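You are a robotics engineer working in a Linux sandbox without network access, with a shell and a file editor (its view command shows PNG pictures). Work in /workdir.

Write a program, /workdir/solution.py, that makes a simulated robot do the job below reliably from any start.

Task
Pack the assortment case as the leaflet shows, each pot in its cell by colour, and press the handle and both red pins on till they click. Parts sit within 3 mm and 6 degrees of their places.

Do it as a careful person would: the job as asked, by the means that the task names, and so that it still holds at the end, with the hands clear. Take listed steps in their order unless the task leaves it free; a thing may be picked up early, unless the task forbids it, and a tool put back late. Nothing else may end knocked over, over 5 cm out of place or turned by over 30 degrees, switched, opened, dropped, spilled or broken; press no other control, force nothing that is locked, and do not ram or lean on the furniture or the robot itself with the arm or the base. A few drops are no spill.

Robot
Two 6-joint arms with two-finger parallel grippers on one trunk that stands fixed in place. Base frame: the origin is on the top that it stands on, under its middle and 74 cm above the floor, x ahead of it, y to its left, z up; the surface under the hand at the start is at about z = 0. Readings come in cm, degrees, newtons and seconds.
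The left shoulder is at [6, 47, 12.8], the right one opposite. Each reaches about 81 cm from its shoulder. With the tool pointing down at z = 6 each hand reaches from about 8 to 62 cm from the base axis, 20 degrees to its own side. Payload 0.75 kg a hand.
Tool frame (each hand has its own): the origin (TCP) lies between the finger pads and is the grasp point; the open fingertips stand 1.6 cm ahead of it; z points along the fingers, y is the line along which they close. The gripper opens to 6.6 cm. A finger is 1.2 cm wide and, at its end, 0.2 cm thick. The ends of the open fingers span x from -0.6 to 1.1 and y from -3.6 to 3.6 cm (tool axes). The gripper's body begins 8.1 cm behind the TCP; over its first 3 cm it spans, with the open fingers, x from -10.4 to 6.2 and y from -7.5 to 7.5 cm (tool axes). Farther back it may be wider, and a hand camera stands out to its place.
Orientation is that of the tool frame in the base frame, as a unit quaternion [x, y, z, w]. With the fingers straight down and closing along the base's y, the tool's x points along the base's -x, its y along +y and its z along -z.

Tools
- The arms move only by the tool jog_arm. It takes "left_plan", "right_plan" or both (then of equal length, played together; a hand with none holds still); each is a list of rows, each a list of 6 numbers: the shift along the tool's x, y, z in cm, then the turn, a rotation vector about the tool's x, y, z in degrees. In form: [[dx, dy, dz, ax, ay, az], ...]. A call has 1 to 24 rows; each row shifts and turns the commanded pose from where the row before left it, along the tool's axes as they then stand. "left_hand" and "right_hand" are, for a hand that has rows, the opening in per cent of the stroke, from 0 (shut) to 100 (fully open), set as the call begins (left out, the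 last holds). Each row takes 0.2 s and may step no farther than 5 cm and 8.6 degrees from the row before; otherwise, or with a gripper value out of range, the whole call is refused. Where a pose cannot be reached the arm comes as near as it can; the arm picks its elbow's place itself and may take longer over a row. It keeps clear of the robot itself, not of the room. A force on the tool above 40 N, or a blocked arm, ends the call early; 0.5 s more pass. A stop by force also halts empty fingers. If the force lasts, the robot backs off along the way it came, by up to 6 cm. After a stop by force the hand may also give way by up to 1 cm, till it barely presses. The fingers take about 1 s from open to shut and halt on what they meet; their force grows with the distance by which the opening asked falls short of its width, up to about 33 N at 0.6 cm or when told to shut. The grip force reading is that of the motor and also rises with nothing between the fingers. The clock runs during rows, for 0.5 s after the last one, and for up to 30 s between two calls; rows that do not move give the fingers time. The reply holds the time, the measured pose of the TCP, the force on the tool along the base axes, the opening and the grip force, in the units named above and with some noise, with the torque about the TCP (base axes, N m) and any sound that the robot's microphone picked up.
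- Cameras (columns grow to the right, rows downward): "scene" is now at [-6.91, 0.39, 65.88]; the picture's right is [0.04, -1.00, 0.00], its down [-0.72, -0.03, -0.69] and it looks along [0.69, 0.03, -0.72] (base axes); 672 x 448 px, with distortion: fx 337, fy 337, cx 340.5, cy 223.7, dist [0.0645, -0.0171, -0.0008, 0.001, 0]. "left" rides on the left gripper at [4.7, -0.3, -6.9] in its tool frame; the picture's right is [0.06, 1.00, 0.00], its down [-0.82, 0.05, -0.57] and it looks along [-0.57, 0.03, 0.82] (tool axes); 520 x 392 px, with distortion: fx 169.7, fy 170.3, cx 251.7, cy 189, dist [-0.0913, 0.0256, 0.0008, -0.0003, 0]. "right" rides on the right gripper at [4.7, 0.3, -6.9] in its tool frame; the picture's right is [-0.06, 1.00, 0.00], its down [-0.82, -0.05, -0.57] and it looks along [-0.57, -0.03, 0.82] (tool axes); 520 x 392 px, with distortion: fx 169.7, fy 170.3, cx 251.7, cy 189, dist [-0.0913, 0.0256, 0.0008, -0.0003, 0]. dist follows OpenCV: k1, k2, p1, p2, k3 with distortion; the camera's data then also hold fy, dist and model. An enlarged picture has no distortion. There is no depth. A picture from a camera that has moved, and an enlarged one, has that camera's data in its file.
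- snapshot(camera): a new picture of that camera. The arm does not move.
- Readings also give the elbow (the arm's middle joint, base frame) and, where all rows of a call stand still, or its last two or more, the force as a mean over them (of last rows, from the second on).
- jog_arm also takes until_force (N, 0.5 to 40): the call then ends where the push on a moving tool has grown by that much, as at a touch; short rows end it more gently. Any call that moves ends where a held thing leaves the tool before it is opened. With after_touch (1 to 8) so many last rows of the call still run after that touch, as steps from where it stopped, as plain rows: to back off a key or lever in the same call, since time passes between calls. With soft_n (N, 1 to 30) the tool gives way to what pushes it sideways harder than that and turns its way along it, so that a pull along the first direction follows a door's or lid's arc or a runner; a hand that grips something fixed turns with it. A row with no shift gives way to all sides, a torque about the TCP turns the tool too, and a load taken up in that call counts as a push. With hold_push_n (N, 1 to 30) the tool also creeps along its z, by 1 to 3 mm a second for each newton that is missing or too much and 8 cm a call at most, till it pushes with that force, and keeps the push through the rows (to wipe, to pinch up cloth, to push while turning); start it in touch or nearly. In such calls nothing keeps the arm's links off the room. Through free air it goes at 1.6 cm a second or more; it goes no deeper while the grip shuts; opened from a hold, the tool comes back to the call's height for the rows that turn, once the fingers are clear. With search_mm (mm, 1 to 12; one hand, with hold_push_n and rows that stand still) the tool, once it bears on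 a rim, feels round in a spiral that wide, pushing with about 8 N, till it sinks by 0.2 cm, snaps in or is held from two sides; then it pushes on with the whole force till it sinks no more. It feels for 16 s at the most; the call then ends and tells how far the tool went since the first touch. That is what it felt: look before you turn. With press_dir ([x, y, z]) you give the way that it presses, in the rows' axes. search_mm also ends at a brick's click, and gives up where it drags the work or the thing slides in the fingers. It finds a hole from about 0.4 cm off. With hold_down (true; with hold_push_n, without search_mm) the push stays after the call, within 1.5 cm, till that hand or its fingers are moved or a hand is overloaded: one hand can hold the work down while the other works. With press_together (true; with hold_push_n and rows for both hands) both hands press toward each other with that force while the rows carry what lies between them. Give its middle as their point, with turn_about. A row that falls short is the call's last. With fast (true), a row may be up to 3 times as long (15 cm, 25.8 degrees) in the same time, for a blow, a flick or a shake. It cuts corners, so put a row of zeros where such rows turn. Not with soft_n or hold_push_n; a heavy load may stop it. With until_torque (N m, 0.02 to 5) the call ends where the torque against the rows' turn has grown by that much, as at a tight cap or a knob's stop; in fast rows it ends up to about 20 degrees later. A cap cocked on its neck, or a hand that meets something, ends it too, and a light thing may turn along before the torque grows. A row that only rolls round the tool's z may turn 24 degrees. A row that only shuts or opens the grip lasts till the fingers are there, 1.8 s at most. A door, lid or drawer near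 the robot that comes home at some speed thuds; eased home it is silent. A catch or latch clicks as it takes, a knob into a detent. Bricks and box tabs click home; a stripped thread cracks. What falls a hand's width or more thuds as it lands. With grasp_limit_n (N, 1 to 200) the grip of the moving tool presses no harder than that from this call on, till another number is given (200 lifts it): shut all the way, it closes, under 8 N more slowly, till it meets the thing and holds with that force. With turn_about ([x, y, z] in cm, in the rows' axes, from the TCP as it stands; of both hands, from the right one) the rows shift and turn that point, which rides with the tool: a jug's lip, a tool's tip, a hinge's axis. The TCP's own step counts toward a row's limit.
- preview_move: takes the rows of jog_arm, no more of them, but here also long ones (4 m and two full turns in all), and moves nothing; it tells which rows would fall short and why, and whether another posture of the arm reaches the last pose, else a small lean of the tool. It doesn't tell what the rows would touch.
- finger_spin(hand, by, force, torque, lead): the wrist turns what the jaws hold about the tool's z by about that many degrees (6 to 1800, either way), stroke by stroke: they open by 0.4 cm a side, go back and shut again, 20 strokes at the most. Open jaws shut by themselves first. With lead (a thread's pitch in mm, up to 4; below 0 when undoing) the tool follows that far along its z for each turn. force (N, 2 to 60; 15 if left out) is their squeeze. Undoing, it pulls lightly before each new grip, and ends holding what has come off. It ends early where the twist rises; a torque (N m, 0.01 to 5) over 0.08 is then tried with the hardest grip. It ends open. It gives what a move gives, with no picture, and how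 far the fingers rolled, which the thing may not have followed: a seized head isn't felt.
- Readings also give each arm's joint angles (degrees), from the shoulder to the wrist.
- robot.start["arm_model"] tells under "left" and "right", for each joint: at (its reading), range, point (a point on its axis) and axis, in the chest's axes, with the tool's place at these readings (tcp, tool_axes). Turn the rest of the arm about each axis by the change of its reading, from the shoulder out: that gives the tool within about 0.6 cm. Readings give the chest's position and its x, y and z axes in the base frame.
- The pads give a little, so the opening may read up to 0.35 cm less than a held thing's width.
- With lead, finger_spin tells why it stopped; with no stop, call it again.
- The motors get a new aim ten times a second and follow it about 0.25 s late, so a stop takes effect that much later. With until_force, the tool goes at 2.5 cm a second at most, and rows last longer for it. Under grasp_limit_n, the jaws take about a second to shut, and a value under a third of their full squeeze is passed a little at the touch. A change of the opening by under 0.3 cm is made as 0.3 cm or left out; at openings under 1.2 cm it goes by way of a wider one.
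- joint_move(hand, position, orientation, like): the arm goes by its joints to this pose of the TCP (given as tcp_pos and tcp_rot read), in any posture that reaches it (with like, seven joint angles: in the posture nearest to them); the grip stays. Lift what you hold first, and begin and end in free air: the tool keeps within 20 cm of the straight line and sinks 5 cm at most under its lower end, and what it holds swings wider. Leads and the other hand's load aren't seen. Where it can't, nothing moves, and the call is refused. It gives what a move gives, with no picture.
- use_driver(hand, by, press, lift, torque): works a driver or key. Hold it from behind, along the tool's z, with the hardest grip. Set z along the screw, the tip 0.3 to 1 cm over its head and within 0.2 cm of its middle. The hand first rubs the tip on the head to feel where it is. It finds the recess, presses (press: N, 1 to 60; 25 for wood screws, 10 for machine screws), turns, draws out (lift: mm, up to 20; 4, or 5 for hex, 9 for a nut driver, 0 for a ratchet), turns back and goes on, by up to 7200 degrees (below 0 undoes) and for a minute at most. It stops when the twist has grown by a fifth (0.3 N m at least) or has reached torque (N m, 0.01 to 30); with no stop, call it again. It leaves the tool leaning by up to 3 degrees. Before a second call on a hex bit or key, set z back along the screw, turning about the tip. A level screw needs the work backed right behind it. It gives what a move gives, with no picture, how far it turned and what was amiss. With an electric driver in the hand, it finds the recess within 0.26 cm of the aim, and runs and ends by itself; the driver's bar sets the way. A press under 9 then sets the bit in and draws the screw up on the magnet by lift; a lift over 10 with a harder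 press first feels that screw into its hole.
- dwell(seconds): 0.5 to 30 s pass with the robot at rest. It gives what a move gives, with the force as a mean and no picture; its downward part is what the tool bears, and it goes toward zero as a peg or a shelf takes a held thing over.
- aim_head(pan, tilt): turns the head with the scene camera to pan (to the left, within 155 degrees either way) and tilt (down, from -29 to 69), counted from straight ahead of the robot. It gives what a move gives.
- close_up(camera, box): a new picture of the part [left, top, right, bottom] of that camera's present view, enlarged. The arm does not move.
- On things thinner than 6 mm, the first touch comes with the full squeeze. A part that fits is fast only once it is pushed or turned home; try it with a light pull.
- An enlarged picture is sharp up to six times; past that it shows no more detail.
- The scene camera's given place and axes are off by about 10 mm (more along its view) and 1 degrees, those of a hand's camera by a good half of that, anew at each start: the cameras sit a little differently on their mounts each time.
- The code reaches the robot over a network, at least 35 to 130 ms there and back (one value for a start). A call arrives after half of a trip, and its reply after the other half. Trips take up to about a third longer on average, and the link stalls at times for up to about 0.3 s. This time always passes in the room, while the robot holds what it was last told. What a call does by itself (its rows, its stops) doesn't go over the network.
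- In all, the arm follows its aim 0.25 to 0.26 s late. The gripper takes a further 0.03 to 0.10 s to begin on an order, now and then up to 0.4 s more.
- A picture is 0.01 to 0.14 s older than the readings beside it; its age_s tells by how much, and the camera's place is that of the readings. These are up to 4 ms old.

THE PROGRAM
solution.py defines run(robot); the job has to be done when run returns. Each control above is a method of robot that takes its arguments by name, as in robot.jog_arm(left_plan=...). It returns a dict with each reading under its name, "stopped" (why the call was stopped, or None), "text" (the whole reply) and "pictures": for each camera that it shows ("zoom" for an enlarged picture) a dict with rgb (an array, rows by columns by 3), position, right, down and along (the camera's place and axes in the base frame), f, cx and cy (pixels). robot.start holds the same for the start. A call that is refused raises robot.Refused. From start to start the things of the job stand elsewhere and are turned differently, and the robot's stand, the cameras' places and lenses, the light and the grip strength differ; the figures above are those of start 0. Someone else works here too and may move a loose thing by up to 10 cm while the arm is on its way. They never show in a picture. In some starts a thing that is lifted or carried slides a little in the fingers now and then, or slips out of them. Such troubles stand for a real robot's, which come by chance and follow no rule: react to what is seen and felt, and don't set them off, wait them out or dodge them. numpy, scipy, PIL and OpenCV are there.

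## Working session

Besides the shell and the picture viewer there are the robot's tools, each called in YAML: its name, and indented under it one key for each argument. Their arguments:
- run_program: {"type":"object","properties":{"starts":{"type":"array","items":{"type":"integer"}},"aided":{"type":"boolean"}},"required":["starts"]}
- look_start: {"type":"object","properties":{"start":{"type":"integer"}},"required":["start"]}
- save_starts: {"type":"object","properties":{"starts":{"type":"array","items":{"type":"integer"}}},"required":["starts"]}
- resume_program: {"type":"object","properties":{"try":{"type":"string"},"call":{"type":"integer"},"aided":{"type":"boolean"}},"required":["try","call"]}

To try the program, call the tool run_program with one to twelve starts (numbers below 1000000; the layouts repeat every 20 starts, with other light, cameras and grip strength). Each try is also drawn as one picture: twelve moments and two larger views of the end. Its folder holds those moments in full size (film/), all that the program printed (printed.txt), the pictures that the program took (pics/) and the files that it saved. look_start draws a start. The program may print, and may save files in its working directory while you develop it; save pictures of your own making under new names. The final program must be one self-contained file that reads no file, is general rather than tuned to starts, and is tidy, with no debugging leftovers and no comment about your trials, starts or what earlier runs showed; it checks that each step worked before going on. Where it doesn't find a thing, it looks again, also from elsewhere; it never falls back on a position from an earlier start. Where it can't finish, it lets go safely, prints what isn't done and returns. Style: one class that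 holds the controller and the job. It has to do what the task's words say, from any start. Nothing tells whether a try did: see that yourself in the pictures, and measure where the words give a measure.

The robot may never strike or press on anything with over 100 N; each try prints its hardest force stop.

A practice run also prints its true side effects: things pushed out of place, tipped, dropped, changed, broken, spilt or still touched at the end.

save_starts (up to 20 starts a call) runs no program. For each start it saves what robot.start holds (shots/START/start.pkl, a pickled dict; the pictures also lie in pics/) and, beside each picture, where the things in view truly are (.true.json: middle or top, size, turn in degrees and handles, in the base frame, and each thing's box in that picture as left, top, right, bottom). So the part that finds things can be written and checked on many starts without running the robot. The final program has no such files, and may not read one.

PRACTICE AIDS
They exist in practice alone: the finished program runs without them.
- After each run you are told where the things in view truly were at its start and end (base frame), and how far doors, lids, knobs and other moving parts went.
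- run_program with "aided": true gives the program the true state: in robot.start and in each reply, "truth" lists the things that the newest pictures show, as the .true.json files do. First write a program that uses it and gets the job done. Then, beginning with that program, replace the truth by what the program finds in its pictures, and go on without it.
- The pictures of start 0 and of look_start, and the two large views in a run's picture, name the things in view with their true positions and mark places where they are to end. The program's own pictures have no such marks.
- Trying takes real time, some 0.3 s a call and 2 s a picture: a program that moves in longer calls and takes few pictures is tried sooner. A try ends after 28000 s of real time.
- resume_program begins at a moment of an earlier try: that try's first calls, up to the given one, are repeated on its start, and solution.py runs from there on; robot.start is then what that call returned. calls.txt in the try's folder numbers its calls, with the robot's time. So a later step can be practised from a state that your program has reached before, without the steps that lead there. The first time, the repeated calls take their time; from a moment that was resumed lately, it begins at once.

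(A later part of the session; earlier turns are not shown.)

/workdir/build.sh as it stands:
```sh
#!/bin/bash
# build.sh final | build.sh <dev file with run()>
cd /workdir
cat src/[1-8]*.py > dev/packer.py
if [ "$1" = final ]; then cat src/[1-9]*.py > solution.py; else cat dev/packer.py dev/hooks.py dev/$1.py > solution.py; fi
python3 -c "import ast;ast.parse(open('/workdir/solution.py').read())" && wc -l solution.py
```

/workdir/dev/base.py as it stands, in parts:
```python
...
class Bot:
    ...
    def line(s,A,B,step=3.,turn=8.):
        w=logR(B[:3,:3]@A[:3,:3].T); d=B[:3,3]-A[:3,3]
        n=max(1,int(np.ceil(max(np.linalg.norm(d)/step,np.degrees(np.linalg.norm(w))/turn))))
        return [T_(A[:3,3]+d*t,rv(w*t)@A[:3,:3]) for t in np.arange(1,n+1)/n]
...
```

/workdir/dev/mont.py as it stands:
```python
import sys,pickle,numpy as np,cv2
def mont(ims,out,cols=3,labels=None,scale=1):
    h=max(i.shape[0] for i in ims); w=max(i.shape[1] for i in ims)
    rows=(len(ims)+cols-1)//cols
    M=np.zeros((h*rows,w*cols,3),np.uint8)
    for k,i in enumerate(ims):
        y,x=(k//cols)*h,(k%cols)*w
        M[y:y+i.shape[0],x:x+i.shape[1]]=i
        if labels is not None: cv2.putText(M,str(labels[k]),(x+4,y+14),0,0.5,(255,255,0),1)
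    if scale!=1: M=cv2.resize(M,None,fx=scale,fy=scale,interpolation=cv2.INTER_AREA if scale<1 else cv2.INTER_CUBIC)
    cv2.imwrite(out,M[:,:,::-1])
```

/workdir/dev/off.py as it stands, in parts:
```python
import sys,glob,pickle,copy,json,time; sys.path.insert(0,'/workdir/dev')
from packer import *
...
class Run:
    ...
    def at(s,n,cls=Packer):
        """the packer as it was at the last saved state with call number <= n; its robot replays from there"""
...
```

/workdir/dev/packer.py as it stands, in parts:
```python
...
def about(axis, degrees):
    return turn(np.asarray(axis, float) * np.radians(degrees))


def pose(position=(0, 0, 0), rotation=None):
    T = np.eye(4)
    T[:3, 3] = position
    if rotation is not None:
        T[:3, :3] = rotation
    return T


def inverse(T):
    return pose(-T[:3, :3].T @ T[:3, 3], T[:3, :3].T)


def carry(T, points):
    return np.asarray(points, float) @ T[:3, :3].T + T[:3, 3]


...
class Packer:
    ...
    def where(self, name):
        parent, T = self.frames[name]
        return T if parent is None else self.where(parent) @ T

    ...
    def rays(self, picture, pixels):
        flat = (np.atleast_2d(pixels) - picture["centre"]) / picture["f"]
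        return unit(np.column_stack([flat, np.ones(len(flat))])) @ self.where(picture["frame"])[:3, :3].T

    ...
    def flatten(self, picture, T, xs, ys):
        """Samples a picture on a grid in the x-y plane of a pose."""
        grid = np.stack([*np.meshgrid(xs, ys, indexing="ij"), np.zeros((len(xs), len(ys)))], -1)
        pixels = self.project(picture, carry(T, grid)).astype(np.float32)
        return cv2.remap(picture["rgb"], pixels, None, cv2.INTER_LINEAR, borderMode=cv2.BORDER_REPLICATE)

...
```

View /tmp/a.png

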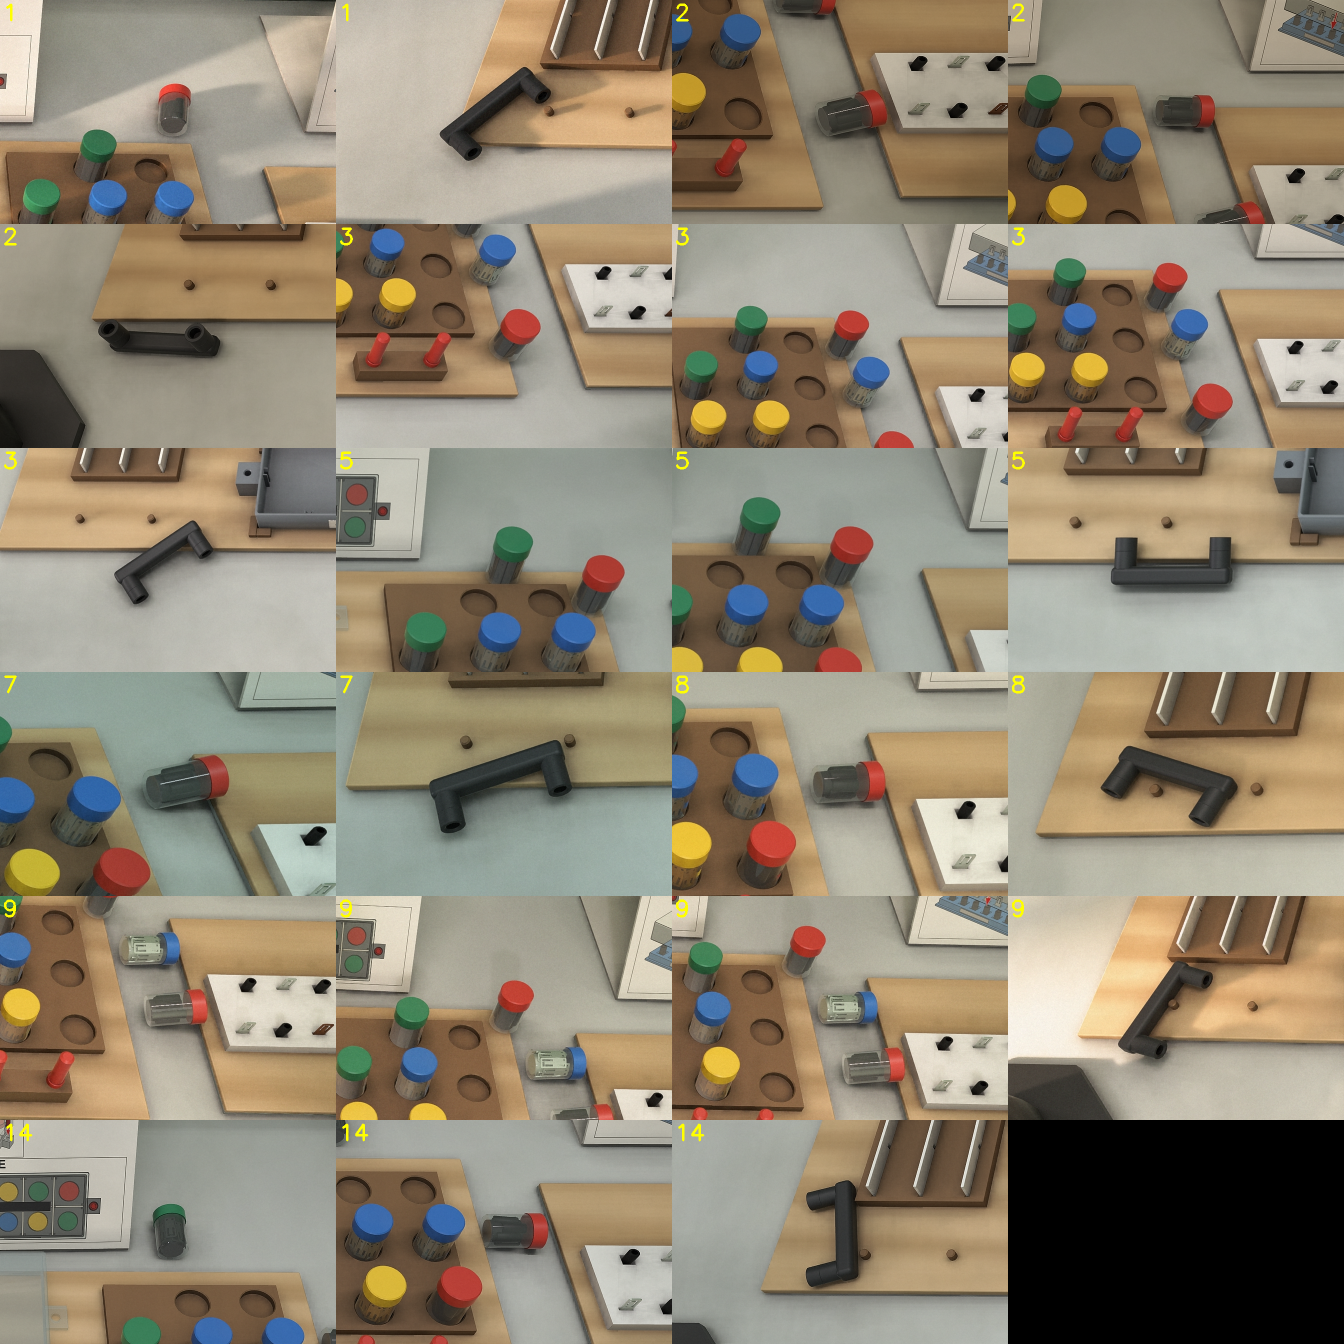

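```bash
cd /workdir; ./build.sh e2 >/dev/null; cat > /tmp/l.py <<'E'
import sys; sys.path.insert(0,'/workdir/dev')
from off import *
ims=[]
for s in (1,2,3,5,7,8,9,14):
    r=Run('008_start%d'%s); p=r.at(99); ks=sorted(r.files)
    pic=r.pic(p,ks[6]); pic0=r.pic(p,ks[0])
    T=pose((21.4,0,0),about(Y,-72))
    im=p.flatten(pic0,T,np.arange(34,-4,-.15),np.arange(32,-75,-.15)).astype(np.uint8)
    for y in range(30,-75,-10): cv2.line(im,(int((32-y)/.15),0),(int((32-y)/.15),8),(255,0,0))
    for x in (0,10,20,30): cv2.line(im,(0,int((34-x)/.15)),(700,int((34-x)/.15)),(255,0,0))
    cv2.putText(im,str(s),(5,40),0,1,(255,255,0),2)
    ims.append(im)
mont(ims,'/tmp/a.png',2,scale=1)
E
python3 /tmp/l.py
```

```text
(no output)
```

View /tmp/a.png

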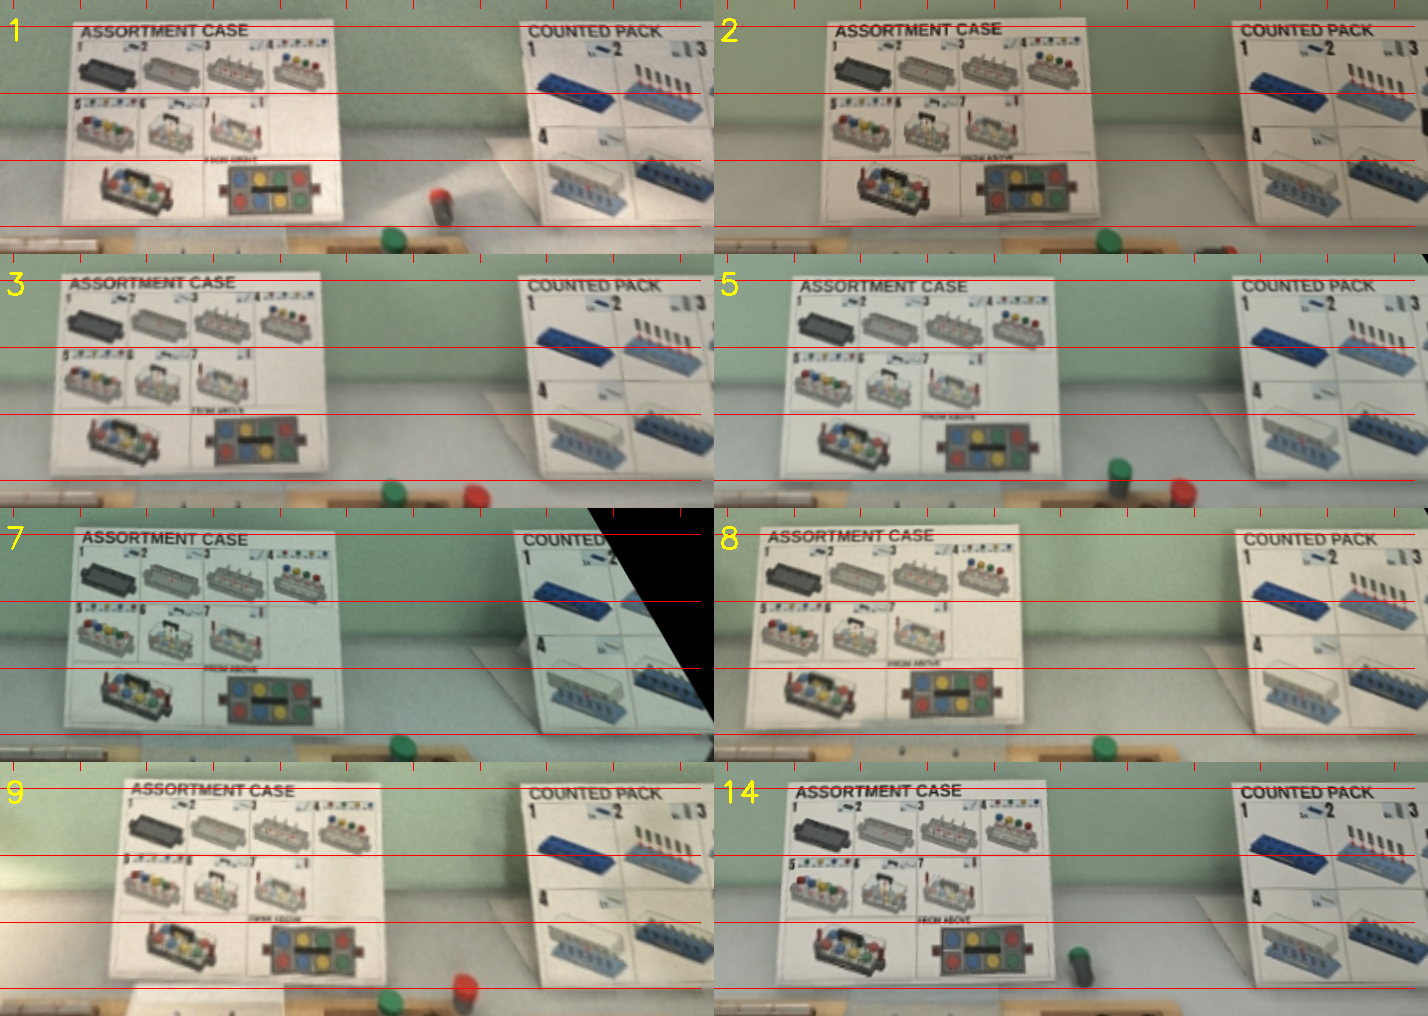

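```bash
cd /workdir; cat > /tmp/l.py <<'E'
import sys; sys.path.insert(0,'/workdir/dev')
from off import *
ims=[]
for s,x in ((3,22.3),(9,22.1)):
    r=Run('008_start%d'%s); p=r.at(99); ks=sorted(r.files)
    pic=r.pic(p,ks[6])
    T=pose((x,0,0),about(Y,-64))
    im=p.flatten(pic,T,np.arange(32,-2,-.07),np.arange(26,-28,-.07)).astype(np.uint8)
    for y in range(25,-30,-5): cv2.line(im,(int((26-y)/.07),0),(int((26-y)/.07),600),(255,0,0))
    for x in range(0,31,5): cv2.line(im,(0,int((32-x)/.07)),(900,int((32-x)/.07)),(255,0,0))
    ims.append(im)
r=Run('008_start8'); p=r.at(99); ks=sorted(r.files); pic=r.pic(p,ks[0])
im=p.flatten(pic,pose((18,0,0),about(Y,-64)),np.arange(32,-2,-.07),np.arange(-36,-90,-.07)).astype(np.uint8)
for y in range(-40,-90,-5): cv2.line(im,(int((-36-y)/.07),0),(int((-36-y)/.07),600),(255,0,0))
for x in range(0,31,5): cv2.line(im,(0,int((32-x)/.07)),(900,int((32-x)/.07)),(255,0,0))
ims.append(im)
pic=r.pic(p,ks[5])
im=p.flatten(pic,pose((0,0,0.9)),np.arange(24,-10,-.07),np.arange(-20,-74,-.07)).astype(np.uint8)
for y in range(-20,-74,-5): cv2.line(im,(int((-20-y)/.07),0),(int((-20-y)/.07),600),(255,0,0))
for x in range(-10,25,5): cv2.line(im,(0,int((24-x)/.07)),(900,int((24-x)/.07)),(255,0,0))
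ims.append(im)
mont(ims,'/tmp/a.png',2,scale=1)
print(p.where('scene camera')[:3,3], inverse(p.where('base'))[:3,3])
pic=r.pic(p,ks[0]); C=p.where('scene camera')[:3,3]
for px in ((340,375),(310,410),(372,410)):
    d=p.rays(pic,np.array([px],float))[0]; print(carry(inverse(p.where('base')),C-d*C[2]/d[2]))
E
python3 /tmp/l.py
```

```text
[-39.    -7.44  66.13] [29.22  8.52  0.  ]
[ 3.15 -0.08  0.  ]
[-2.62  5.07  0.  ]
[-2.43 -5.79  0.  ]
```

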